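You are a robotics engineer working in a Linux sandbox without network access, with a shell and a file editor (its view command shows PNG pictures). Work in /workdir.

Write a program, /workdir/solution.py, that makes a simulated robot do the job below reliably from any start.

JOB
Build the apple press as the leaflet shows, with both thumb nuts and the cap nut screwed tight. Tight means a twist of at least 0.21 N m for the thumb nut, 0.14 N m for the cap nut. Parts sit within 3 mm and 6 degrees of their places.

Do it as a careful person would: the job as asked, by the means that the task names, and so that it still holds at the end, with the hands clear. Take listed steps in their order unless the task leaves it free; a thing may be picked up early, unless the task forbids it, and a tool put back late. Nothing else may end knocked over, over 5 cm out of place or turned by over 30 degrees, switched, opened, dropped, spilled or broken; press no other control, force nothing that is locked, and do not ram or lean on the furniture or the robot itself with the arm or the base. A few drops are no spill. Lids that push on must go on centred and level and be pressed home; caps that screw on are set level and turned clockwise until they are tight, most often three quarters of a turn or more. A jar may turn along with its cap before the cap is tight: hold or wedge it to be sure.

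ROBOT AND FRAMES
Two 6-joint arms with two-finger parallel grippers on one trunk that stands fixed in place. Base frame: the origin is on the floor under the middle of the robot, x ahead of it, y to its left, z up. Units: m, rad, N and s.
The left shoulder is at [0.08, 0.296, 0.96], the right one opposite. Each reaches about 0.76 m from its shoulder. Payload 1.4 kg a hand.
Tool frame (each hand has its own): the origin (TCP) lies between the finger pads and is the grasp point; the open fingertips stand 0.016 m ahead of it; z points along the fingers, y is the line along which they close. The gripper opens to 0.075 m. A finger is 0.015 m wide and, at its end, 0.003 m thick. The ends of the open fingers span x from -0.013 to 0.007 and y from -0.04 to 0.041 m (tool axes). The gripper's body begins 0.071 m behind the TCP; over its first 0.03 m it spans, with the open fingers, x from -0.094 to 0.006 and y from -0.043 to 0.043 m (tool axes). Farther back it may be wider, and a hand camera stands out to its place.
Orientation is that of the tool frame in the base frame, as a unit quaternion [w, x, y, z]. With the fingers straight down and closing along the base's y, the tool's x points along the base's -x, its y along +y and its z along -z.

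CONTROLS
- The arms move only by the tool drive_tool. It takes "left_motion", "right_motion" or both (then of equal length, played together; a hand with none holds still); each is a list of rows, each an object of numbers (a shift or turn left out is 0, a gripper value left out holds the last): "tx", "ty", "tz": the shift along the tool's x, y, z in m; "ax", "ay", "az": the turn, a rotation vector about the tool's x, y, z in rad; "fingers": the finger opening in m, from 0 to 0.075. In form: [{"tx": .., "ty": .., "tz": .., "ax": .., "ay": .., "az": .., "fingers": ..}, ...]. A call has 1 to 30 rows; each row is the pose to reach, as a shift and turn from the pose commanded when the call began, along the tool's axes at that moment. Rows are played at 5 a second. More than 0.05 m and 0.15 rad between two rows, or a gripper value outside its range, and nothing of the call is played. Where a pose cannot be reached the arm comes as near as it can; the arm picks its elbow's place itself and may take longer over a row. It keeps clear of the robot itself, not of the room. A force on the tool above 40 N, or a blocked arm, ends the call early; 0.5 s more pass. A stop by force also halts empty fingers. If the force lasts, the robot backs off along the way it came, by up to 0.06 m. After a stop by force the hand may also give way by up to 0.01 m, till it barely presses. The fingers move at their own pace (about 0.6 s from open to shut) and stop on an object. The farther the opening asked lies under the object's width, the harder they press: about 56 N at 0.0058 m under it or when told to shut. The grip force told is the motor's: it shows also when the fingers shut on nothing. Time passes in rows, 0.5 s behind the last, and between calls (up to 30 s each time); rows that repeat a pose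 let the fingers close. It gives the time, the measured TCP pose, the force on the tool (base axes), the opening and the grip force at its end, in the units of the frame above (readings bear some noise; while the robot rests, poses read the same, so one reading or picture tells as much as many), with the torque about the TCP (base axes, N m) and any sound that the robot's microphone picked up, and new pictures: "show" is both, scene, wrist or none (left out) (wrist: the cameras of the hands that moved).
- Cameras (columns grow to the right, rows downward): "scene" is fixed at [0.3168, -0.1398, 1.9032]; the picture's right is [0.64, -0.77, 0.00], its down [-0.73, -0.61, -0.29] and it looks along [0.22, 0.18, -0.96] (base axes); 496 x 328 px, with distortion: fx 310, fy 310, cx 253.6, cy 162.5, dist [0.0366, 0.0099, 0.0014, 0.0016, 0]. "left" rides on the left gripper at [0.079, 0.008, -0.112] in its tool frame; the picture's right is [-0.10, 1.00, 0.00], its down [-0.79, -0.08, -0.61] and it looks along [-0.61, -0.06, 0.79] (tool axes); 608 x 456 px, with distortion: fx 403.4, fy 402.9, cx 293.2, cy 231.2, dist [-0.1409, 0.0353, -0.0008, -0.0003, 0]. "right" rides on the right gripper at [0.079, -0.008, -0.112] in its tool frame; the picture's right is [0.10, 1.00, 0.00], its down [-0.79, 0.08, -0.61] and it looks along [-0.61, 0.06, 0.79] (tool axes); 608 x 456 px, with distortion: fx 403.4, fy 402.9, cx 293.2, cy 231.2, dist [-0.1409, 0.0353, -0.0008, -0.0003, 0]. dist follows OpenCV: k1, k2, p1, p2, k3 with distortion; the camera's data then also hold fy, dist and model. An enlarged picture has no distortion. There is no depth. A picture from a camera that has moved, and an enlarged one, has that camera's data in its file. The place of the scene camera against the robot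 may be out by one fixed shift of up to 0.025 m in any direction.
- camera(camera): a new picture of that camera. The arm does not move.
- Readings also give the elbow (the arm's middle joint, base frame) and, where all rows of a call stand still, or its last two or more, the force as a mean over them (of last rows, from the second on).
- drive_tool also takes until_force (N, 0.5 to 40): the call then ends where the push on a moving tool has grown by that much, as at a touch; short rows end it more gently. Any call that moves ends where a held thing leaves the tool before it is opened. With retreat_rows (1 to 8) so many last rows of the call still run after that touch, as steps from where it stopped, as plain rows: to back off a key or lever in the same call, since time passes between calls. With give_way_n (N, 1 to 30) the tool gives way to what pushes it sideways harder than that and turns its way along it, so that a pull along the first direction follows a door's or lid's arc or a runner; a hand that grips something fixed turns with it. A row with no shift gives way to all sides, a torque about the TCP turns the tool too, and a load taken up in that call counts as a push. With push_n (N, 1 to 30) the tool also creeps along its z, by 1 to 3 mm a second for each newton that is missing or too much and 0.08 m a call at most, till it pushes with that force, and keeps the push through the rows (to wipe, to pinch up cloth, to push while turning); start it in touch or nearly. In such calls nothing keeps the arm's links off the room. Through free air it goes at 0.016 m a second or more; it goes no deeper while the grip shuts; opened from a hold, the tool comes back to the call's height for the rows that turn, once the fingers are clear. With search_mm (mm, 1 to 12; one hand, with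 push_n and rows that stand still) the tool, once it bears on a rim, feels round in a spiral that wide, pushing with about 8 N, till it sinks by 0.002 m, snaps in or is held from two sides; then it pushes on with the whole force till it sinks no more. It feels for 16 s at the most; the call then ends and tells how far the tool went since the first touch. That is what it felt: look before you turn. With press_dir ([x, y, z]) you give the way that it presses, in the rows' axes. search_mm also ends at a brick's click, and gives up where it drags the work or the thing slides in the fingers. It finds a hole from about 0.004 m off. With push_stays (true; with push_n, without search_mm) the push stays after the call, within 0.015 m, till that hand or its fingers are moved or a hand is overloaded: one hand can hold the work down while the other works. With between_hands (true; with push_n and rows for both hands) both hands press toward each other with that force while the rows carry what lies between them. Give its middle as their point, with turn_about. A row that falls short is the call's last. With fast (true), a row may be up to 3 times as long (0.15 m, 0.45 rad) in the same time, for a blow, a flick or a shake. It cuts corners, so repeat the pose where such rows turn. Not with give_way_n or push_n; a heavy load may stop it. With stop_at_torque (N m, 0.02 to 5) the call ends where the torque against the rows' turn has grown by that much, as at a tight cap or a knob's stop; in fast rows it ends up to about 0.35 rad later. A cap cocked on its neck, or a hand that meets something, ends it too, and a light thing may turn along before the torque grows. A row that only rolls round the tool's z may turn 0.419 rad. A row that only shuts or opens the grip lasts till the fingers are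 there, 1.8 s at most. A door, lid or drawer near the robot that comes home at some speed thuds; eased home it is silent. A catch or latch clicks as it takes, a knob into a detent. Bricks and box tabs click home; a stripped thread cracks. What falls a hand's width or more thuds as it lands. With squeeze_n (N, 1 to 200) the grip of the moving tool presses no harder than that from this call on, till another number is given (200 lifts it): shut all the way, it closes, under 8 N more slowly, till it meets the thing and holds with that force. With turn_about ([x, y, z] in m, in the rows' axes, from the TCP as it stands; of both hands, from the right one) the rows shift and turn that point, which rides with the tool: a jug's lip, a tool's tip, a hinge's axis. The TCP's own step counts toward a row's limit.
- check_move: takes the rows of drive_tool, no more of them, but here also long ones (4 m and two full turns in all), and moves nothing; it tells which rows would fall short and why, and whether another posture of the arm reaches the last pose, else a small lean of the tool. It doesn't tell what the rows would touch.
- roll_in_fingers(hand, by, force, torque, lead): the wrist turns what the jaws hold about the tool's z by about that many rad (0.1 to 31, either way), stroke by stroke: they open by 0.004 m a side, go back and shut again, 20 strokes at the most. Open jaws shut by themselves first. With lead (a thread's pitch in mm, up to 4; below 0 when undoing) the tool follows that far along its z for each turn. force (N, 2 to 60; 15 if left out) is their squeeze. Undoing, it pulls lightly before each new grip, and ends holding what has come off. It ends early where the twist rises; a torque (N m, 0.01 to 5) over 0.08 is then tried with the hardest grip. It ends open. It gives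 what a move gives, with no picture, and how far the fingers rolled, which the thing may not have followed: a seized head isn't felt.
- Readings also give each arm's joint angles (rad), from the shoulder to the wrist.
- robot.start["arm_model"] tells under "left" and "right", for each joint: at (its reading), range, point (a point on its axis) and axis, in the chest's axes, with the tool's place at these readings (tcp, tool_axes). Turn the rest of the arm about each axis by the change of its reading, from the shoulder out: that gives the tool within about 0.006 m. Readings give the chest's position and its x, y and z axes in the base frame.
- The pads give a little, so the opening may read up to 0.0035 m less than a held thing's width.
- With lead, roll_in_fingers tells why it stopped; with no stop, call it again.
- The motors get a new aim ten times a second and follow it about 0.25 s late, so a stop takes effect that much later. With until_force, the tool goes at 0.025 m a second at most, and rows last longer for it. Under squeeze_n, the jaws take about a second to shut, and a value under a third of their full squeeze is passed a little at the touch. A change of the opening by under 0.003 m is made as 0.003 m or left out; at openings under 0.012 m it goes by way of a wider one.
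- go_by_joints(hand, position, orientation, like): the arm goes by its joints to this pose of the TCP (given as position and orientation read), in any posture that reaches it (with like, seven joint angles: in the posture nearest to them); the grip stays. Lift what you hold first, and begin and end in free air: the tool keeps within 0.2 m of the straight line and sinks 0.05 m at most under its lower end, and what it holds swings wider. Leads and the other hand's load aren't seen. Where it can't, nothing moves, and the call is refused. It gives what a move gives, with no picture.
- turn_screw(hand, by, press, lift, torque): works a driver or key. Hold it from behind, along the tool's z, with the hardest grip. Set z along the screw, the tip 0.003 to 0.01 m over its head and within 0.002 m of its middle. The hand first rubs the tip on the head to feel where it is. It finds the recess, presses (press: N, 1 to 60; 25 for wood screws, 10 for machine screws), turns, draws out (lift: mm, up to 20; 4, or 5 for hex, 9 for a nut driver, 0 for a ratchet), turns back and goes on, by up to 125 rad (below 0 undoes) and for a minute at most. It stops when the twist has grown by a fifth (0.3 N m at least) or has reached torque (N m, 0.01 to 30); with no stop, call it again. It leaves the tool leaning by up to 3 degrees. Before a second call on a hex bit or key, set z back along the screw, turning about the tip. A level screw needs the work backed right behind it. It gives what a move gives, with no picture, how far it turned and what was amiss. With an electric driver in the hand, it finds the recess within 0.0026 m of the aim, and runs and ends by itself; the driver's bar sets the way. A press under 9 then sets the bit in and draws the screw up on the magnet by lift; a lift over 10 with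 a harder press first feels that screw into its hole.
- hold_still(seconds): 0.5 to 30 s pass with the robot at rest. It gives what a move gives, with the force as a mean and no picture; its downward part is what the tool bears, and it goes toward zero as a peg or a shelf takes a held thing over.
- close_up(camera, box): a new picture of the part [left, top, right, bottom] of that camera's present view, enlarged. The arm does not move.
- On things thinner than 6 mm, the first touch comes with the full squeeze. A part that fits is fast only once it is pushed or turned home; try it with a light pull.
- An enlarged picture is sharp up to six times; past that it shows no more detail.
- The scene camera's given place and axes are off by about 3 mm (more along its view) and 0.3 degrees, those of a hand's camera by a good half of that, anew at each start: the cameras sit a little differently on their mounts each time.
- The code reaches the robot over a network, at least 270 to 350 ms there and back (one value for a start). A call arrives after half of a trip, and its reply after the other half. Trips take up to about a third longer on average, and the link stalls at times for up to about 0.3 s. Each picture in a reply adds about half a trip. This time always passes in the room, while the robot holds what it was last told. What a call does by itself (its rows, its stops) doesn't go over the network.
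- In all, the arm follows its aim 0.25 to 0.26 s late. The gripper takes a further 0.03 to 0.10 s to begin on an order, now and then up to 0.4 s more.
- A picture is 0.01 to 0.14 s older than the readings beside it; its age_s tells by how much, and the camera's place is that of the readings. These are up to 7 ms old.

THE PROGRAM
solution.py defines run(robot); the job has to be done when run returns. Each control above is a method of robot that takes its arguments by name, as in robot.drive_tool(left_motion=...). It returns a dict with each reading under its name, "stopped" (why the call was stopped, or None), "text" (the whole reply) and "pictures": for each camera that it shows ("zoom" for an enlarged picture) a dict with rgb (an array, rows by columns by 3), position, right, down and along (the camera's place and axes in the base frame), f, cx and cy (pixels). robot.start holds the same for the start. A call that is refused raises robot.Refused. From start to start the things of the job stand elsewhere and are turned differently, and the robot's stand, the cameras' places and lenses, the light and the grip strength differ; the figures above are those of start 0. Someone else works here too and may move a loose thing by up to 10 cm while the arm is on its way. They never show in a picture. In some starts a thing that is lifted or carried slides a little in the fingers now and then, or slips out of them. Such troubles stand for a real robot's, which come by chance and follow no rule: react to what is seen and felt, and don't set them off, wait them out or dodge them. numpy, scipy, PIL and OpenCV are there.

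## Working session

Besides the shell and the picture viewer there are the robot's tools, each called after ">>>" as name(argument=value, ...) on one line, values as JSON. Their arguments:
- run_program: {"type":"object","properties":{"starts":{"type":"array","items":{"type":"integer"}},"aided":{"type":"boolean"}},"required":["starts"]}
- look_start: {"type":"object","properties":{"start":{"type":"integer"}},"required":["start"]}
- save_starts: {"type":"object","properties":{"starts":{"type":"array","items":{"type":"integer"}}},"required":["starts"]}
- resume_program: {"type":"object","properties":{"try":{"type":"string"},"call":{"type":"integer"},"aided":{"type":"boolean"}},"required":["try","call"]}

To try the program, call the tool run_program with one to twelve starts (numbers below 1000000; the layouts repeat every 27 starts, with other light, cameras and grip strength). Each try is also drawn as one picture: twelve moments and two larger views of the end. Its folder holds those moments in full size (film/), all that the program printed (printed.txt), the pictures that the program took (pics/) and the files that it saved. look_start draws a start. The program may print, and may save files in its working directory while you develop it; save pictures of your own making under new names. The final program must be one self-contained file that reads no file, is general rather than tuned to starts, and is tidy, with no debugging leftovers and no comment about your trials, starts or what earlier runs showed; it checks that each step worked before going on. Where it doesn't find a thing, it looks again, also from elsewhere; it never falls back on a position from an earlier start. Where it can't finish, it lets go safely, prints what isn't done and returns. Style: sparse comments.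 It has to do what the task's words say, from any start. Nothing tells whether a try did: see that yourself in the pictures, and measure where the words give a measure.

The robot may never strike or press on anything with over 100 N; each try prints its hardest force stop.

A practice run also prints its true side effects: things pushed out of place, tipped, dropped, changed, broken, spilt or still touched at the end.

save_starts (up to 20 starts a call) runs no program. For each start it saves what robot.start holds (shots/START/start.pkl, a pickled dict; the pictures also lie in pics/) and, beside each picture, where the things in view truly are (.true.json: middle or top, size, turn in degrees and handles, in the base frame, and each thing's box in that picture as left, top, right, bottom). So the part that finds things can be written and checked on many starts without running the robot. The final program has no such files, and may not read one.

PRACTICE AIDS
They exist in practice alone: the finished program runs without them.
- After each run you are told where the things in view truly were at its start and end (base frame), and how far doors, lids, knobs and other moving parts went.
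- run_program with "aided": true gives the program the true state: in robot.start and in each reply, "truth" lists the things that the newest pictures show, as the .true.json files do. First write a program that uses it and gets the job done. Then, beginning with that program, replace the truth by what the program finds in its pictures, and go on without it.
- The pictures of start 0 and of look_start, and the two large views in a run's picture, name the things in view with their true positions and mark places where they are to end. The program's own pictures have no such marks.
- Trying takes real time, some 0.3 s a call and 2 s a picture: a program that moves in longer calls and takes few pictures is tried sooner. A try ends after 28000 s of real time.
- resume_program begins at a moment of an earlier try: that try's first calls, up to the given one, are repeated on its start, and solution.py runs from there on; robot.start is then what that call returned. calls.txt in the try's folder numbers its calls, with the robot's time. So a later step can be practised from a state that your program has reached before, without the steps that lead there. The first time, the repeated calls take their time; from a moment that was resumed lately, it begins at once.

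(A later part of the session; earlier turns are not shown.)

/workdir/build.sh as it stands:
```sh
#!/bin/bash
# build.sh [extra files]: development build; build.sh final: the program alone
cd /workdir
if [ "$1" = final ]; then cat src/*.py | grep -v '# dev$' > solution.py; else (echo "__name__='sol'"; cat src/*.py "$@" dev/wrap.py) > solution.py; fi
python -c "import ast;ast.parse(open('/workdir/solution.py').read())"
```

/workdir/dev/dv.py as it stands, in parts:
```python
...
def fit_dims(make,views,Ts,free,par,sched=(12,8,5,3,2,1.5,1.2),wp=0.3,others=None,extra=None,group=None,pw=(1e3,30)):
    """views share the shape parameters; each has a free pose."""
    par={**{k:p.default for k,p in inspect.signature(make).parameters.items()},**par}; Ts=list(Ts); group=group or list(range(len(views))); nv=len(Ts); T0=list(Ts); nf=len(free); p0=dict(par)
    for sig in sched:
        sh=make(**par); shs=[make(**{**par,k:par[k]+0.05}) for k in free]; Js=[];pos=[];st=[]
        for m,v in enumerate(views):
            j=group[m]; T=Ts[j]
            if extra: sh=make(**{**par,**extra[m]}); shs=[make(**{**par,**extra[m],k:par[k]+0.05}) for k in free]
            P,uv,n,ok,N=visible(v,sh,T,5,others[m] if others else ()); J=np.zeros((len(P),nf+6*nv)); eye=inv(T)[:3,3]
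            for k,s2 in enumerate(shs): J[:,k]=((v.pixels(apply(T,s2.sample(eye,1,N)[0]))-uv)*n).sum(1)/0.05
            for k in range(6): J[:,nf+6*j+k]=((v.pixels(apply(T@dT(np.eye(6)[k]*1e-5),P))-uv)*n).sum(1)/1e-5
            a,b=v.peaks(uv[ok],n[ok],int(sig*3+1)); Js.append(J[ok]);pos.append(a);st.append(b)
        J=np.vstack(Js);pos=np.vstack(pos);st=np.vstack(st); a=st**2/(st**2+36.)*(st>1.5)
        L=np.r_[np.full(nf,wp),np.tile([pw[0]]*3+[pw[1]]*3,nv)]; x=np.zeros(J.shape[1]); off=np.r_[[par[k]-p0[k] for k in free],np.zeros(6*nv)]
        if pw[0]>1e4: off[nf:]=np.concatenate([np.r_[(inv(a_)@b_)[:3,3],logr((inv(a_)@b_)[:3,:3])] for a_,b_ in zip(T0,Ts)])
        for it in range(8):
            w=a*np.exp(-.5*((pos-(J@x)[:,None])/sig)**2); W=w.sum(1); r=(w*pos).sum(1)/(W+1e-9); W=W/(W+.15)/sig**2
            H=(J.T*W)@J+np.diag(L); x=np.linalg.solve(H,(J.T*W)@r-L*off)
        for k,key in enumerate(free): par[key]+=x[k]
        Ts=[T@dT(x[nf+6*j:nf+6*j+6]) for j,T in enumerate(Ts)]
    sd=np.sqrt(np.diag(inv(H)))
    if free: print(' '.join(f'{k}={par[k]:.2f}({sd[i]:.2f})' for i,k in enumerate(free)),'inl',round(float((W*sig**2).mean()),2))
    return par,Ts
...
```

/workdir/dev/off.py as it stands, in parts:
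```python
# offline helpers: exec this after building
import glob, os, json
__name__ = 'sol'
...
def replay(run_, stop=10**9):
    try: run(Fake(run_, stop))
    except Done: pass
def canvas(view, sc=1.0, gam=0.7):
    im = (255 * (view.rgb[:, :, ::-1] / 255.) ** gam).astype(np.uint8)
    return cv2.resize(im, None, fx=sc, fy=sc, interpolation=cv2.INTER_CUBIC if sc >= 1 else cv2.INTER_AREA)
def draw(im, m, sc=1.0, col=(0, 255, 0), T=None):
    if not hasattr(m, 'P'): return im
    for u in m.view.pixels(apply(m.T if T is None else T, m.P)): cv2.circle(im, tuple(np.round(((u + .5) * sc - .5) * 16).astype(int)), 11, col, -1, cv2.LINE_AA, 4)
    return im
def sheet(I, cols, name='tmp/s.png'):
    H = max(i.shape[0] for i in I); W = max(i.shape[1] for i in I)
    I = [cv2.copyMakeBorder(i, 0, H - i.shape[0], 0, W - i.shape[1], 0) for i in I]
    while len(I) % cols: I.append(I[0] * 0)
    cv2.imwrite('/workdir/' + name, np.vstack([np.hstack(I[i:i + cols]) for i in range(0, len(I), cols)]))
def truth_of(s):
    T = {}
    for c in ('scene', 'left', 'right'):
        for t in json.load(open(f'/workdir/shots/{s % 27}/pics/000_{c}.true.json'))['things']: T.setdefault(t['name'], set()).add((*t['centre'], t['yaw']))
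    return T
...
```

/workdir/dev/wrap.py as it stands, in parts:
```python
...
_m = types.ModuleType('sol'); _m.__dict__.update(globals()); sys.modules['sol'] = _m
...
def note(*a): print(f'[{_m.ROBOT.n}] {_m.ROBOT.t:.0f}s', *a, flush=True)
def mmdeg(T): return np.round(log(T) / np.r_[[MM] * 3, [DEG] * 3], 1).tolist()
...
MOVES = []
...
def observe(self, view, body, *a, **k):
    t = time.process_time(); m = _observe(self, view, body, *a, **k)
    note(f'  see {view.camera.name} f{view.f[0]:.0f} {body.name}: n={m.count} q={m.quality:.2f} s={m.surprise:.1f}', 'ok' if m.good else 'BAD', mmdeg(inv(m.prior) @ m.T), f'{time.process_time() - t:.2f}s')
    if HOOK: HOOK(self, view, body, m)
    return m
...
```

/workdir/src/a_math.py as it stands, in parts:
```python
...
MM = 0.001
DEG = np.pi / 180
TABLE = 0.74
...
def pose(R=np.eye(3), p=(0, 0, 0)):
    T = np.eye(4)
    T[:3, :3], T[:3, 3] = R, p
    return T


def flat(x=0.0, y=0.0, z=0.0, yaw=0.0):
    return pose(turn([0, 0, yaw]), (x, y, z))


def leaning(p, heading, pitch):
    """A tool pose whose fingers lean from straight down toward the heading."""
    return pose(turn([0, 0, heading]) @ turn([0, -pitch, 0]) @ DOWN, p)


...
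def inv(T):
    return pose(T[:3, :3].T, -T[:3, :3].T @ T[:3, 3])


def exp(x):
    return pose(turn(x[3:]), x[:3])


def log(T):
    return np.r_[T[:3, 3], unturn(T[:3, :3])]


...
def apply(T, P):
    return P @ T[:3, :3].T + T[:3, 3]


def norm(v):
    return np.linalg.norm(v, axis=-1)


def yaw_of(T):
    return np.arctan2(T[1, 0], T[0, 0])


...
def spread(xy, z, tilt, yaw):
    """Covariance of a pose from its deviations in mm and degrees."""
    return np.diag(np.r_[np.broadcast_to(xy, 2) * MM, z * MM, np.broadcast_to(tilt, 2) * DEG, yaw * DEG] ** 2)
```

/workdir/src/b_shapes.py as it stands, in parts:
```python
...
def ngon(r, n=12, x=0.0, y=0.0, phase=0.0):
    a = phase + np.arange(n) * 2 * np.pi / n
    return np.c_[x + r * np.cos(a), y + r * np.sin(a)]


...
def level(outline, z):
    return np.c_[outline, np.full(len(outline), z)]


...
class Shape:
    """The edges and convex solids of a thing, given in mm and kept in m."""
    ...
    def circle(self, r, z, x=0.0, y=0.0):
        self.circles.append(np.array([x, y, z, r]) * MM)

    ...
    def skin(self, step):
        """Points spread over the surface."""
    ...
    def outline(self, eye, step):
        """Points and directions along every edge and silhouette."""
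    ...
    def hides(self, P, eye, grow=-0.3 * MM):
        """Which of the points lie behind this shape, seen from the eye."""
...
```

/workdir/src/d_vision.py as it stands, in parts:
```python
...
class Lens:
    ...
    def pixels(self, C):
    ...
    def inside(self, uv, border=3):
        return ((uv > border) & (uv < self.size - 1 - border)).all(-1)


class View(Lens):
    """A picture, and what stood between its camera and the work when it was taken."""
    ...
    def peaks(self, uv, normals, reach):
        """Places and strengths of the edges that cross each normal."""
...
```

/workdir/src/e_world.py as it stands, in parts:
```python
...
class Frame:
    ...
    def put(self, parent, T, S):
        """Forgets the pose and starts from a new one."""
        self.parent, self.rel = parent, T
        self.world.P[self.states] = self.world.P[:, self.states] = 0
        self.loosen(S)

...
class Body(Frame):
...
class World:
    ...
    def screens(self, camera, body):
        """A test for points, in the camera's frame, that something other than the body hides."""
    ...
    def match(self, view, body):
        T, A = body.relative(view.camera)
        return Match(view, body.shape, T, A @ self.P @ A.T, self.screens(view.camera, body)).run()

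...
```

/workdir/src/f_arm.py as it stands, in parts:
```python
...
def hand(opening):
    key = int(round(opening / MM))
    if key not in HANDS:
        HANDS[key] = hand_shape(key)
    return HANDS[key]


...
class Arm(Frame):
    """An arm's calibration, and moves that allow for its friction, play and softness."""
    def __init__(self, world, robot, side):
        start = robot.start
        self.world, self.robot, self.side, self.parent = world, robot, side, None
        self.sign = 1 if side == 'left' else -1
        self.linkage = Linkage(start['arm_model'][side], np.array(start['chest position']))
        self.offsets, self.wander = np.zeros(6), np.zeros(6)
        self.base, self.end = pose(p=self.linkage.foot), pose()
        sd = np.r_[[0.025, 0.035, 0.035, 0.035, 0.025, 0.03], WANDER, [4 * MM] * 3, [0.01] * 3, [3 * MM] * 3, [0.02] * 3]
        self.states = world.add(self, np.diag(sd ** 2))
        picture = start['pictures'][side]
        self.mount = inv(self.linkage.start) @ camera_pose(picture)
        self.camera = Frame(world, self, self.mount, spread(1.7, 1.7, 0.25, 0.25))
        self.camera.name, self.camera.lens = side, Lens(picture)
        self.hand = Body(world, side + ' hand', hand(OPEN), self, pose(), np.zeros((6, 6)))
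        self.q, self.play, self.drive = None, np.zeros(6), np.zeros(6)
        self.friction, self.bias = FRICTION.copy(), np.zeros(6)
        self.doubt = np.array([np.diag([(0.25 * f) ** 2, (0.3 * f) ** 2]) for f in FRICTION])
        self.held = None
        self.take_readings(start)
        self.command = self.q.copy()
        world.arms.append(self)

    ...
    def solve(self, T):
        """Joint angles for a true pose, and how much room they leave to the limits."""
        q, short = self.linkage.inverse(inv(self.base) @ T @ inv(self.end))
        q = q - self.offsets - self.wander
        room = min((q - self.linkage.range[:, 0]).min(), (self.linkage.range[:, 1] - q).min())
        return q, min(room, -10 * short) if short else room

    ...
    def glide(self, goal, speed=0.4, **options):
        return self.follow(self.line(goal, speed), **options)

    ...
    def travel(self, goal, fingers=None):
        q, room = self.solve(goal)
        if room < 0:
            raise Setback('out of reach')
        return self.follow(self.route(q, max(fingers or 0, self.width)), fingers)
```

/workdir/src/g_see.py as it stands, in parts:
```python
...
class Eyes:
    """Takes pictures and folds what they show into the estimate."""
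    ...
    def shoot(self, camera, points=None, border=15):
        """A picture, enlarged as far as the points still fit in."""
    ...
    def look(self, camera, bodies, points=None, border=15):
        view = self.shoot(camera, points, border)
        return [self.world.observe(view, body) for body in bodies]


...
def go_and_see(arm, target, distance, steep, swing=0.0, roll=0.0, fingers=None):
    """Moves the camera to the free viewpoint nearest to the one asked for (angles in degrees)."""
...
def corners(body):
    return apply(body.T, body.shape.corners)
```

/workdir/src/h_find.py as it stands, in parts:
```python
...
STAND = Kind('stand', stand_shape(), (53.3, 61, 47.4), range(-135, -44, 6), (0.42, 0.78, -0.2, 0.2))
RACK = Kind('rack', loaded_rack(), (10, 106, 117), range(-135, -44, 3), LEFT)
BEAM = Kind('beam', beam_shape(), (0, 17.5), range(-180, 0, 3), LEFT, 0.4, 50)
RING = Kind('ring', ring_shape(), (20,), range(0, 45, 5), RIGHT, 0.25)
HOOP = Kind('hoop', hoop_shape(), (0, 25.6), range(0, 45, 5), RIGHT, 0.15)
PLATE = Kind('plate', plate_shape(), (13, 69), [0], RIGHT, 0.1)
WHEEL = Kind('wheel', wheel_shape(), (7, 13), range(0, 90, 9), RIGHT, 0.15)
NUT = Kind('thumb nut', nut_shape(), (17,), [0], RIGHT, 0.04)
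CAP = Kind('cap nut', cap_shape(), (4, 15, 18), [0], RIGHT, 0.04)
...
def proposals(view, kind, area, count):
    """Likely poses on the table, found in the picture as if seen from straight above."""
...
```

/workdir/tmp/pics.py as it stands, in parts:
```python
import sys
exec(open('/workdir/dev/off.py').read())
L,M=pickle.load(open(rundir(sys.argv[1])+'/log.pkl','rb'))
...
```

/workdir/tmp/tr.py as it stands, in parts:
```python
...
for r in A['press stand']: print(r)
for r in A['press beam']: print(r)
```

View /workdir/tmp/s.png

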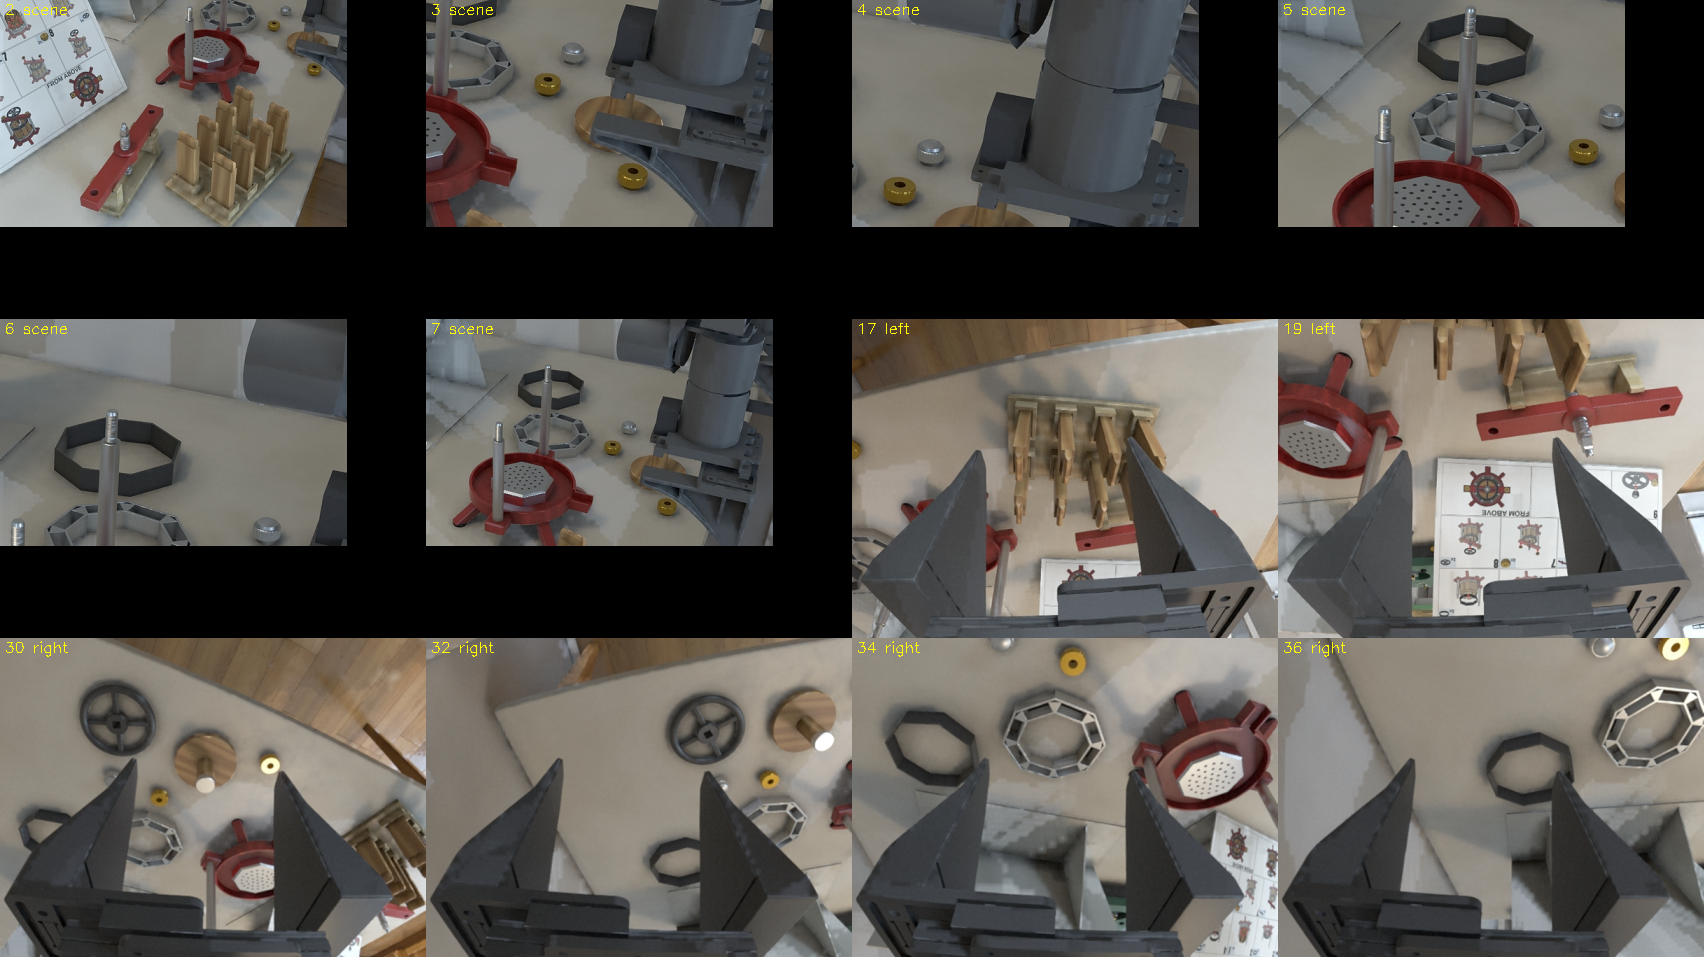

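```bash
cd /workdir && cat > tmp/e1.py <<'E'
exec(open('/workdir/dev/off.py').read())
import io,contextlib
run_=sys.argv[1]; s=int(run_.split('start')[1]); TR=truth_of(s)
names={'rack':'oak stave','beam':'press beam','ring':'socket ring','hoop':'basket hoop','plate':'pressing plate','wheel':'hand wheel','thumb nut':'thumb nut','cap nut':'cap nut'}
out=[]; I=[]
def colour(view,m):
    sh=m.shape; eye=inv(m.T)[:3,3]; P=sh.skin(4*MM); P=P[::len(P)//400+1]; P=P[~sh.hides(P,eye,-0.5*MM)]
    C=apply(m.T,P); uv=view.pixels(C); ok=view.inside(uv)&~m.screens(C); uv=np.round(uv[ok]).astype(int)
    c=np.median(view.rgb[uv[:,1],uv[:,0]],0)+2
    r=norm(sh.corners[:,:2]).max(); Q=level(ngon(r*1.3+0.008,40),0); C=apply(m.T,Q); uv=view.pixels(C); ok=view.inside(uv)&~m.screens(C); uv=np.round(uv[ok]).astype(int)
    if len(uv)==0: return np.zeros(3)
    t=np.median(view.rgb[uv[:,1],uv[:,0]],0)+2
    l=np.log(c/t); return np.array([l.mean(),l[0]-l[1],l[1]-l[2]])
def hook(world,view,body,m):
    n=_m.ROBOT.n
    if body.name!='stand' or n not in (17,19,30,32,34,36): return
    im=canvas(view)
    if not hasattr(world,'probe'): world.probe=Body(world,'probe',None,None,pose(),np.zeros((6,6)))
    for kind in (RACK,BEAM) if view.camera.name=='left' else (RING,HOOP,PLATE,WHEEL,NUT,CAP):
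        t=time.time(); props=proposals(view,kind,kind.area,3); t=time.time()-t
        for k,(sc,T) in enumerate(props):
            p=world.probe; p.shape=kind.shape; p.put(None,T,spread(3,2,0.05,3 if len(kind.yaws)>1 else 0.01))
            mm=world.match(view,p); W=view.camera.T@mm.T
            tr=np.array(list(TR.get(names[kind.name],[(9,9,9,0)])))[:,:2]
            if kind is RACK: tr=tr.mean(0)[None]
            err=norm(tr-W[:2,3]).min()*1e3
            col=colour(view,mm) if mm.count>=12 else np.zeros(3)
            if k==0 or err<20 or mm.quality>0.6: out.append(f'{n} {kind.name:9s} #{k} sc={sc:.2f} q={mm.quality:.2f} n={mm.count} err={err:.0f} {"TRUE" if err<20 else "    "} at {W[:3,3]} col {np.round(col,2)} t={t:.1f}')
            if err<20: draw(im,mm)
    I.append(im)
HOOK=hook
with contextlib.redirect_stdout(io.StringIO()): replay(run_)
print('\n'.join(out)); sheet(I,3)
E
python tmp/e1.py 015_start9
```

```text
17 rack      #0 sc=0.15 q=0.73 n=344 err=4 TRUE at [0.468 0.279 0.741] col [-0.56  0.11  0.18] t=0.5
17 rack      #1 sc=0.13 q=0.62 n=362 err=51      at [0.455 0.231 0.742] col [-0.39  0.08  0.15] t=0.5
17 rack      #2 sc=0.12 q=0.73 n=348 err=4 TRUE at [0.468 0.279 0.741] col [-0.57  0.13  0.17] t=0.5
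17 beam      #0 sc=0.34 q=0.51 n=50 err=278      at [0.695 0.101 0.789] col [-1.23  0.82  0.01] t=0.6
19 rack      #0 sc=0.11 q=0.37 n=338 err=359      at [0.824 0.287 0.739] col [ 0.21 -0.05 -0.1 ] t=0.5
19 beam      #0 sc=0.31 q=0.79 n=270 err=5 TRUE at [0.624 0.369 0.792] col [-1.    0.78  0.12] t=0.6
30 ring      #0 sc=0.22 q=0.71 n=184 err=1 TRUE at [ 0.658 -0.186  0.739] col [-0.54 -0.   -0.05] t=0.1
30 hoop      #0 sc=0.18 q=0.33 n=228 err=291      at [ 0.442 -0.288  0.734] col [-0.33 -0.01 -0.01] t=0.2
30 hoop      #2 sc=0.16 q=0.78 n=67 err=3 TRUE at [ 0.726 -0.358  0.741] col [-1.37 -0.07 -0.1 ] t=0.2
30 plate     #0 sc=0.33 q=0.69 n=124 err=1 TRUE at [ 0.447 -0.15   0.741] col [-0.49  0.18  0.24] t=0.1
30 wheel     #0 sc=0.25 q=0.74 n=195 err=7 TRUE at [ 0.431 -0.29   0.75 ] col [-1.18 -0.04 -0.05] t=0.2
30 wheel     #2 sc=0.15 q=0.73 n=194 err=7 TRUE at [ 0.431 -0.29   0.75 ] col [-1.18 -0.04 -0.05] t=0.2
30 thumb nut #0 sc=0.59 q=0.78 n=33 err=3 TRUE at [ 0.407 -0.061  0.743] col [ 0.13 -0.    0.27] t=0.1
30 thumb nut #1 sc=0.46 q=0.80 n=32 err=2 TRUE at [ 0.54  -0.195  0.741] col [-0.44  0.14  0.94] t=0.1
30 cap nut   #0 sc=0.31 q=0.62 n=43 err=12492      at [ 0.404 -0.064  0.751] col [ 0.53 -0.04  0.14] t=0.4
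30 cap nut   #2 sc=0.23 q=0.64 n=40 err=12498      at [ 0.536 -0.195  0.748] col [-0.43  0.19  1.01] t=0.4
32 ring      #0 sc=0.21 q=0.74 n=157 err=3 TRUE at [ 0.661 -0.186  0.738] col [-0.44 -0.01  0.  ] t=0.1
32 hoop      #0 sc=0.27 q=0.81 n=78 err=4 TRUE at [ 0.726 -0.359  0.744] col [-1.44 -0.06 -0.09] t=0.2
32 hoop      #1 sc=0.17 q=0.81 n=80 err=5 TRUE at [ 0.729 -0.359  0.742] col [-1.44 -0.06 -0.07] t=0.2
32 plate     #0 sc=0.40 q=0.73 n=114 err=3 TRUE at [ 0.447 -0.152  0.744] col [-0.56  0.14  0.19] t=0.1
32 wheel     #0 sc=0.25 q=0.68 n=196 err=8 TRUE at [ 0.432 -0.294  0.751] col [-1.14 -0.05 -0.06] t=0.2
32 wheel     #2 sc=0.16 q=0.69 n=199 err=8 TRUE at [ 0.432 -0.294  0.751] col [-1.11 -0.06 -0.07] t=0.2
32 thumb nut #0 sc=0.52 q=0.81 n=32 err=3 TRUE at [ 0.541 -0.196  0.742] col [-0.42  0.22  0.67] t=0.1
32 thumb nut #1 sc=0.33 q=0.60 n=35 err=150      at [ 0.432 -0.294  0.747] col [-0.62 -0.04 -0.1 ] t=0.1
32 cap nut   #0 sc=0.27 q=0.62 n=39 err=12499      at [ 0.537 -0.198  0.748] col [-0.18  0.19  0.95] t=0.4
34 ring      #0 sc=0.37 q=0.77 n=386 err=1 TRUE at [ 0.659 -0.186  0.739] col [-0.47 -0.04 -0.04] t=0.1
34 ring      #1 sc=0.20 q=0.76 n=386 err=1 TRUE at [ 0.659 -0.186  0.739] col [-0.48 -0.04 -0.03] t=0.1
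34 hoop      #0 sc=0.34 q=0.74 n=204 err=3 TRUE at [ 0.725 -0.357  0.744] col [-1.34 -0.06 -0.14] t=0.2
34 hoop      #2 sc=0.21 q=0.74 n=251 err=184      at [ 0.645 -0.189  0.749] col [-0.45 -0.03 -0.04] t=0.2
34 plate     #0 sc=0.27 q=0.41 n=114 err=345      at [ 0.729 -0.349  0.739] col [ 0.34 -0.02 -0.02] t=0.1
34 wheel     #0 sc=0.15 q=0.29 n=169 err=288      at [ 0.717 -0.361  0.744] col [-0.03  0.05  0.04] t=0.2
34 thumb nut #0 sc=0.51 q=0.70 n=45 err=4 TRUE at [ 0.539 -0.196  0.745] col [-0.43  0.21  0.79] t=0.1
34 thumb nut #2 sc=0.18 q=0.61 n=38 err=118      at [ 0.64  -0.128  0.739] col [-0.21  0.02  0.02] t=0.1
34 cap nut   #0 sc=0.25 q=0.57 n=55 err=12499      at [ 0.536 -0.197  0.754] col [-0.28  0.23  1.  ] t=0.4
34 cap nut   #1 sc=0.19 q=0.64 n=46 err=12403      at [ 0.62  -0.143  0.739] col [ 0.29 -0.02 -0.02] t=0.4
34 cap nut   #2 sc=0.18 q=0.67 n=46 err=12377      at [ 0.641 -0.128  0.74 ] col [-0.16  0.   -0.01] t=0.4
36 ring      #0 sc=0.40 q=0.76 n=341 err=2 TRUE at [ 0.659 -0.186  0.739] col [-0.59  0.01 -0.02] t=0.1
36 ring      #1 sc=0.21 q=0.61 n=342 err=5 TRUE at [ 0.656 -0.19   0.743] col [-0.59 -0.02 -0.03] t=0.1
36 hoop      #0 sc=0.28 q=0.72 n=195 err=4 TRUE at [ 0.725 -0.359  0.744] col [-1.36 -0.03 -0.13] t=0.2
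36 hoop      #1 sc=0.20 q=0.72 n=195 err=4 TRUE at [ 0.725 -0.359  0.745] col [-1.36 -0.03 -0.13] t=0.2
36 hoop      #2 sc=0.19 q=0.70 n=208 err=177      at [ 0.645 -0.197  0.75 ] col [-0.66 -0.02 -0.05] t=0.2
36 plate     #0 sc=0.29 q=0.41 n=119 err=346      at [ 0.716 -0.369  0.75 ] col [0.3  0.04 0.05] t=0.1
36 wheel     #0 sc=0.14 q=0.32 n=170 err=303      at [ 0.733 -0.356  0.741] col [0.42 0.09 0.1 ] t=0.2
36 thumb nut #0 sc=0.49 q=0.78 n=26 err=7 TRUE at [ 0.54  -0.199  0.746] col [ 0.27 -0.06  0.17] t=0.1
36 cap nut   #0 sc=0.26 q=0.57 n=32 err=12500      at [ 0.539 -0.201  0.751] col [ 0.39 -0.02  0.2 ] t=0.4
36 cap nut   #1 sc=0.22 q=0.79 n=31 err=12558      at [ 0.536 -0.277  0.741] col [ 0.05 -0.    0.01] t=0.4
36 cap nut   #2 sc=0.17 q=0.64 n=40 err=12410      at [ 0.7   -0.226  0.74 ] col [-0.23 -0.   -0.06] t=0.4
```

```bash
cd /workdir && python - <<'E'
p='/workdir/src/f_arm.py'; s=open(p).read()
s=s.replace("[0.025, 0.035, 0.035, 0.035, 0.025, 0.03]","[0.025, 0.035, 0.035, 0.045, 0.03, 0.03]")
open(p,'w').write(s)
E
cat > tmp/t2.py <<'E'

def run(robot):
    world = World(); world.floor = 0.88
    L, R = arms = [Arm(world, robot, s) for s in ('left', 'right')]
    eyes = Eyes(world, robot)
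    view = View(robot.start['pictures']['scene'], eyes.scene)
    score, T = proposals(view, STAND, STAND.area, 1)[0]
    def add(kind, T, S):
        b = Body(world, kind.name, kind.shape, None, T, S); world.bodies.append(b); return b
    stand = add(STAND, T, spread(20, 0.3, 0.05, 4))
    world.observe(view, stand)
    eyes.look(eyes.scene, [stand], corners(stand))
    S = spread(4, 0.3, 0.05, 2); S0 = spread(4, 0.3, 0.05, 0.01)
    ring = add(RING, flat(0.658, -0.185, TABLE, -99 * DEG), S); hoop = add(HOOP, flat(0.726, -0.355, TABLE, -79 * DEG), S)
    plate = add(PLATE, flat(0.448, -0.15, TABLE), S0); wheel = add(WHEEL, flat(0.438, -0.29, TABLE, -70 * DEG), S)
    nuts = [add(NUT, flat(x, y, TABLE), S0) for x, y in ((0.41, -0.06), (0.542, -0.193))]; cap = add(CAP, flat(0.537, -0.275, TABLE), S0)
    rack = add(RACK, flat(0.465, 0.281, TABLE, -105 * DEG), S); beam = add(BEAM, flat(0.619, 0.369, TABLE + 0.05, -87 * DEG), spread(4, 3, 0.05, 2))
    def visit(arm, body, views, pts=None, extra=()):
        for dist, steep, swing, roll in views:
            try: go_and_see(arm, apply(body.T, body.shape.centre), dist, steep, swing, roll)
            except Setback as e: note('setback', e); continue
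            note(body.name, 'miss', MOVES[-1]['dp'] * 1e3, arm.q)
            eyes.look(arm.camera, [stand, arm.hand] + ([ring, hoop] if arm is R else []))
            if body is not stand: eyes.shoot(arm.camera, corners(body), 25)
    for arm in arms:
        visit(arm, stand, [(0.40, 45, 0, 0), (0.33, 55, 25 * arm.sign, -25 * arm.sign), (0.33, 35, -20 * arm.sign, 30 * arm.sign)])
        world.floor = TABLE
        if arm is L:
            visit(L, rack, [(0.33, 20, 0, 0), (0.3, 55, 25, 0), (0.3, 55, -30, 0), (0.27, 75, 0, 0)])
            visit(L, beam, [(0.33, 35, 0, 0), (0.3, 55, 30, 0), (0.3, 55, -30, 0), (0.27, 65, 0, 0)])
        else:
            visit(R, cap, [(0.22, 20, 0, 0), (0.2, 50, -20, 0), (0.2, 65, 10, 0)])
            visit(R, nuts[1], [(0.22, 20, 0, 0), (0.2, 62, -25, 0)])
            visit(R, plate, [(0.27, 20, 0, 0), (0.25, 62, 20, 0)])
            visit(R, wheel, [(0.27, 15, 0, 0), (0.22, 60, -20, 0)])
            R.travel(leaning((0.42, -0.44, 0.79), -0.35, 0), 0.0)
            for z in np.arange(0.764, 0.744, -0.002):
                r = R.glide(leaning((0.42, -0.44, z), -0.35, 0), 0.1)
                note('touch', z, R.T[:3, 3] * 1e3, r['right_contact_force'])
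            R.glide(leaning((0.42, -0.44, 0.79), -0.35, 0))
        arm.travel(leaning((0.24, arm.sign * 0.42, 1.0), arm.sign * 30 * DEG, 0))
    note('stand', stand.T[:3, 3], yaw_of(stand.T) / DEG, ring.T[:3, 3], hoop.T[:3, 3])
E
./build.sh tmp/t2.py && echo built
```

```text
built
```

>>> run_program(starts=[9], aided=true)

```text
start 9: the program ran to its end; ended at 150 s after 79 calls; force stops 0; side effects: none; picture: runs/016_start9/film.png
truly, at the start (base frame, m): press stand middle [0.609, 0.035, 0.846], turned -88.0 degrees; socket ring middle [0.658, -0.185, 0.75], turned -99.0 degrees; oak stave middle [0.45, 0.363, 0.805], turned -105.0 degrees; oak stave middle [0.518, 0.345, 0.805], turned -105.0 degrees; oak stave middle [0.437, 0.314, 0.805], turned -105.0 degrees; oak stave middle [0.505, 0.297, 0.805], turned -105.0 degrees; oak stave middle [0.492, 0.248, 0.805], turned -105.0 degrees; oak stave middle [0.425, 0.266, 0.805], turned -105.0 degrees; oak stave middle [0.412, 0.218, 0.805], turned -105.0 degrees; oak stave middle [0.48, 0.2, 0.805], turned -105.0 degrees; basket hoop middle [0.726, -0.355, 0.753], turned -79.0 degrees; pressing plate middle [0.448, -0.15, 0.774], turned -92.0 degrees; press beam middle [0.619, 0.369, 0.808], turned -87.0 degrees; hand wheel middle [0.438, -0.29, 0.747], turned -70.0 degrees; thumb nut middle [0.41, -0.06, 0.748], turned -61.0 degrees; thumb nut middle [0.542, -0.193, 0.748], turned -101.0 degrees
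truly, at the end (base frame, m): press stand middle [0.609, 0.035, 0.846], turned -88.0 degrees; socket ring middle [0.658, -0.185, 0.75], turned -99.0 degrees; oak stave middle [0.45, 0.363, 0.805], turned -105.0 degrees; oak stave middle [0.518, 0.345, 0.805], turned -105.0 degrees; oak stave middle [0.437, 0.314, 0.805], turned -105.0 degrees; oak stave middle [0.505, 0.297, 0.805], turned -105.0 degrees; oak stave middle [0.492, 0.248, 0.805], turned -105.0 degrees; oak stave middle [0.425, 0.266, 0.805], turned -105.0 degrees; oak stave middle [0.412, 0.218, 0.805], turned -105.0 degrees; oak stave middle [0.48, 0.2, 0.805], turned -105.0 degrees; basket hoop middle [0.726, -0.355, 0.753], turned -79.0 degrees; pressing plate middle [0.448, -0.15, 0.774], turned -92.0 degrees; press beam middle [0.619, 0.369, 0.808], turned -87.0 degrees; hand wheel middle [0.438, -0.29, 0.747], turned -70.0 degrees; thumb nut middle [0.542, -0.193, 0.748], turned -101.0 degrees; cap nut middle [0.537, -0.275, 0.751], turned -85.0 degrees
0.2 ok [-0.0, 0.0, 0.0, -0.0, -0.0, 0.0] 0.02s
[55] 100s   see right f403 ring: n=86 q=0.75 s=2.4 ok [0.1, -0.3, -0.4, -0.1, 0.0, -0.1] 0.02s
[55] 100s   see right f403 hoop: n=33 q=0.78 s=2.8 ok [-0.1, 0.6, 0.4, -0.0, -0.1, -0.0] 0.01s
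[57] 105s plate miss [ 0.85  -0.298  3.937] [-0.24   0.008  2.441  0.061  1.802  0.446]
[58] 105s   see right f403 stand: n=428 q=0.68 s=1.4 ok [0.3, 0.9, 1.2, 0.1, 0.0, -0.0] 0.03s
[58] 105s   see right f403 right hand: n=187 q=0.83 s=0.3 ok [0.0, 0.0, -0.0, 0.0, -0.0, 0.0] 0.02s
[58] 105s   see right f403 ring: n=358 q=0.72 s=1.2 ok [0.1, -0.0, -0.1, -0.1, 0.0, 0.0] 0.03s
[58] 105s   see right f403 hoop: n=0 q=0.00 s=0.0 BAD [0.0, 0.0, 0.0, 0.0, 0.0, 0.0] 0.00s
[60] 110s wheel miss [ 0.402  0.982 -0.878] [-0.068  0.737  1.249  1.297  1.527  0.009]
[61] 110s   see right f403 stand: n=117 q=0.81 s=4.0 ok [-0.1, -2.0, -2.8, -0.3, -0.1, 0.1] 0.02s
[61] 110s   see right f403 right hand: n=187 q=0.83 s=0.3 ok [-0.0, -0.0, 0.0, 0.0, -0.0, 0.0] 0.02s
[61] 110s   see right f403 ring: n=24 q=0.72 s=3.9 ok [-0.3, 0.8, 0.5, 0.1, -0.1, 0.2] 0.02s
[61] 110s   see right f403 hoop: n=0 q=0.00 s=0.0 BAD [0.0, 0.0, 0.0, 0.0, 0.0, 0.0] 0.01s
[63] 116s wheel miss [-0.811  0.262  0.613] [-0.254  0.141  2.492 -0.065  1.206 -0.43 ]
[64] 116s   see right f403 stand: n=67 q=0.63 s=1.6 ok [-0.1, 0.1, 0.2, 0.1, -0.1, 0.0] 0.02s
[64] 116s   see right f403 right hand: n=187 q=0.79 s=0.2 ok [-0.0, -0.0, -0.0, 0.0, -0.0, -0.0] 0.02s
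[64] 116s   see right f403 ring: n=194 q=0.71 s=3.9 ok [0.2, -0.4, -0.6, -0.1, 0.0, -0.0] 0.03s
[64] 116s   see right f403 hoop: n=178 q=0.78 s=1.1 ok [-0.0, -0.1, -0.2, -0.0, 0.0, -0.0] 0.02s
[67] 124s touch 0.764 [ 421.033 -440.103  763.072] [0.5, -0.5, 3.1]
[68] 125s touch 0.762 [ 419.174 -439.596  759.699] [-1.6, 0.4, 2.3]
[69] 127s touch 0.76 [ 421.278 -440.713  759.152] [-3.9, 1.4, 2.2]
[70] 129s touch 0.758 [ 419.974 -439.782  758.067] [-5.5, 1.5, 2.8]
[71] 131s touch 0.756 [ 421.531 -440.409  755.728] [0.5, 0.0, 4.0]
[72] 133s touch 0.754 [ 421.426 -440.367  755.398] [6.3, -1.8, 5.2]
[73] 135s touch 0.752 [ 421.504 -440.386  754.962] [6.2, -0.9, 6.7]
[74] 137s touch 0.75 [ 421.586 -440.416  754.92 ] [4.4, -0.4, 6.9]
[75] 140s touch 0.748 [ 421.648 -440.438  755.039] [5.0, -0.7, 9.0]
[76] 142s touch 0.746 [ 421.363 -440.193  754.451] [-1.7, 1.3, 9.9]
[77] 144s touch 0.744 [ 421.293 -440.634  754.245] [0.7, 1.6, 11.3]
[79] 150s stand [0.619 0.037 0.74 ] -87.68571472865308 [ 0.656 -0.184  0.739] [ 0.725 -0.356  0.74 ]
```

```bash
cd /workdir && cat >> dev/off.py <<'E'
import inspect, io, contextlib
def views_of(run_):
    """replays a run; gives {call: (view, camera pose, hand shape, hand pose)} and the world"""
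    V = {}; W = []; old = Eyes.shoot
    def shoot(self, camera, *a, **k):
        v = old(self, camera, *a, **k); W[:] = [self.world]
        arm = camera.parent; v.T = camera.T.copy(); v.hand = [(arm.hand.shape, arm.T.copy())] if arm else []; V[_m.ROBOT.n] = v
        return v
    Eyes.shoot = shoot
    with contextlib.redirect_stdout(io.StringIO()): replay(run_)
    Eyes.shoot = old
    return V, W[0]
def seen_points(v, sh, T, others=(), px=5):
    eye = inv(T)[:3, 3]; P, D = sh.outline(eye, px * norm(eye - sh.centre) / v.f[0]); C = apply(T, P); uv = v.pixels(C)
    ok = v.inside(uv) & (C[:, 2] > 0.02); i = np.flatnonzero(ok); ok[i] = ~sh.hides(P[i], eye)
    for o, To in list(v.hand) + list(others):
        To = inv(To) @ v.T; i = np.flatnonzero(ok); ok[i] = ~o.hides(apply(To, C[i]), To[:3, 3], 0.3 * MM)
    t = v.pixels(apply(T, P + 1e-4 * D)) - uv; t /= norm(t)[:, None] + 1e-12
    return P, uv, np.c_[t[:, 1], -t[:, 0]], ok
def fit_dims(make, views, B, free, par={}, sched=(10, 7, 5, 3, 2, 1.5, 1.2), others=(), body_sd=(5, .3, .05, 3), view_sd=(0.7, 0.1), wp=0.2):
    par = {**{k: p.default for k, p in inspect.signature(make).parameters.items()}, **par}; p0 = dict(par); nf = len(free); nv = len(views)
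    X = np.zeros(6 + 6 * nv); Lw = np.r_[np.full(nf, wp), 1 / np.diag(spread(*body_sd)), np.tile(1 / np.diag(spread(view_sd[0], view_sd[0], view_sd[1], view_sd[1])), nv)] * 8
    def Tof(X, m): return exp(X[6 + 6 * m:12 + 6 * m]) @ inv(views[m].T) @ B @ exp(X[:6])
    div = Shape._divide
    for sig in sched:
        sh = make(**par); shs = [make(**{**par, k: par[k] + 0.02}) for k in free]; Js = []; pos = []; st = []
        for m, v in enumerate(views):
            T = Tof(X, m); rec = []
            def d1(l, s): rec.append(div(l, s)); return rec[-1]
            Shape._divide = staticmethod(d1); P, uv, n, ok = seen_points(v, sh, T, others); J = np.zeros((len(P), nf + len(X))); eye = inv(T)[:3, 3]
            for k, s2 in enumerate(shs):
                it = iter(rec); Shape._divide = staticmethod(lambda l, s: next(it)); P2 = s2.outline(eye, 5 * norm(eye - sh.centre) / v.f[0])[0]
                if len(P2) == len(P): J[:, k] = ((v.pixels(apply(T, P2)) - uv) * n).sum(1) / 0.02
            Shape._divide = staticmethod(div)
            for k in list(range(6)) + list(range(6 + 6 * m, 12 + 6 * m)):
                X2 = X.copy(); X2[k] += 1e-5; J[:, nf + k] = ((v.pixels(apply(Tof(X2, m), P)) - uv) * n).sum(1) / 1e-5
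            a, b = v.peaks(uv[ok], n[ok], 31); Js.append(J[ok]); pos.append(a); st.append(b)
        J = np.vstack(Js); pos = np.vstack(pos); a = np.vstack(st); x = np.zeros(J.shape[1]); off = np.r_[[par[k] - p0[k] for k in free], X]
        for it in range(8):
            w = a * np.exp(-.5 * ((pos - (J @ x)[:, None]) / sig) ** 2); Wt = w.sum(1); r = (w * pos).sum(1) / (Wt + 1e-9); Wt = Wt / (Wt + .15) / sig ** 2
            H = (J.T * Wt) @ J + np.diag(Lw); x = np.linalg.solve(H, (J.T * Wt) @ r - Lw * off)
        for k, key in enumerate(free): par[key] += x[k]
        X += x[nf:]
    sd = np.sqrt(np.diag(np.linalg.inv(H)) * 8)
    print(' '.join(f'{k}={par[k]:.2f}({sd[i]:.2f})' for i, k in enumerate(free)), 'inl', round(float((Wt * sig ** 2).mean()), 2), 'body', mmdeg(exp(X[:6])))
    return par, [Tof(X, m) for m in range(nv)], B @ exp(X[:6])
def overlay(v, sh, T, sc=1.0, others=(), im=None, col=(0, 255, 0)):
    im = canvas(v, sc) if im is None else im; P, uv, n, ok = seen_points(v, sh, T, others, 5 / sc)
    for u in uv[ok]: cv2.circle(im, tuple(np.round(((u + .5) * sc - .5) * 16).astype(int)), 11, col, -1, cv2.LINE_AA, 4)
    return im
E
sed -i 's/^import glob, os, json/import glob, os, json, sys/' dev/off.py
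cat > tmp/e2.py <<'E'
exec(open('/workdir/dev/off.py').read())
V,W=views_of('016')
print([(n,round(v.f[0])) for n,v in V.items()])
Z=[n for n,v in V.items() if v.f[0]>420 and v.camera.name!='scene']
pickle.dump(({n:v for n,v in V.items()},{b.name+str(i):b.T for i,b in enumerate(W.bodies)}),open('tmp/v016.pkl','wb')) if False else None
sheet([cv2.putText(canvas(V[n],0.68),str(n),(4,14),0,.5,(0,255,255)) for n in Z],4)
E
python tmp/e2.py
```

```text
[(1, 973), (3, 403), (5, 403), (7, 403), (9, 403), (10, 581), (12, 403), (13, 565), (15, 403), (16, 541), (18, 403), (19, 539), (21, 403), (22, 668), (24, 403), (25, 659), (27, 403), (28, 655), (30, 403), (31, 549), (34, 403), (36, 403), (38, 403), (40, 403), (41, 1717), (43, 403), (44, 1734), (46, 403), (47, 1780), (49, 403), (50, 1661), (52, 403), (53, 1782), (55, 403), (56, 966), (58, 403), (59, 842), (61, 403), (62, 848), (64, 403), (65, 948)]
```

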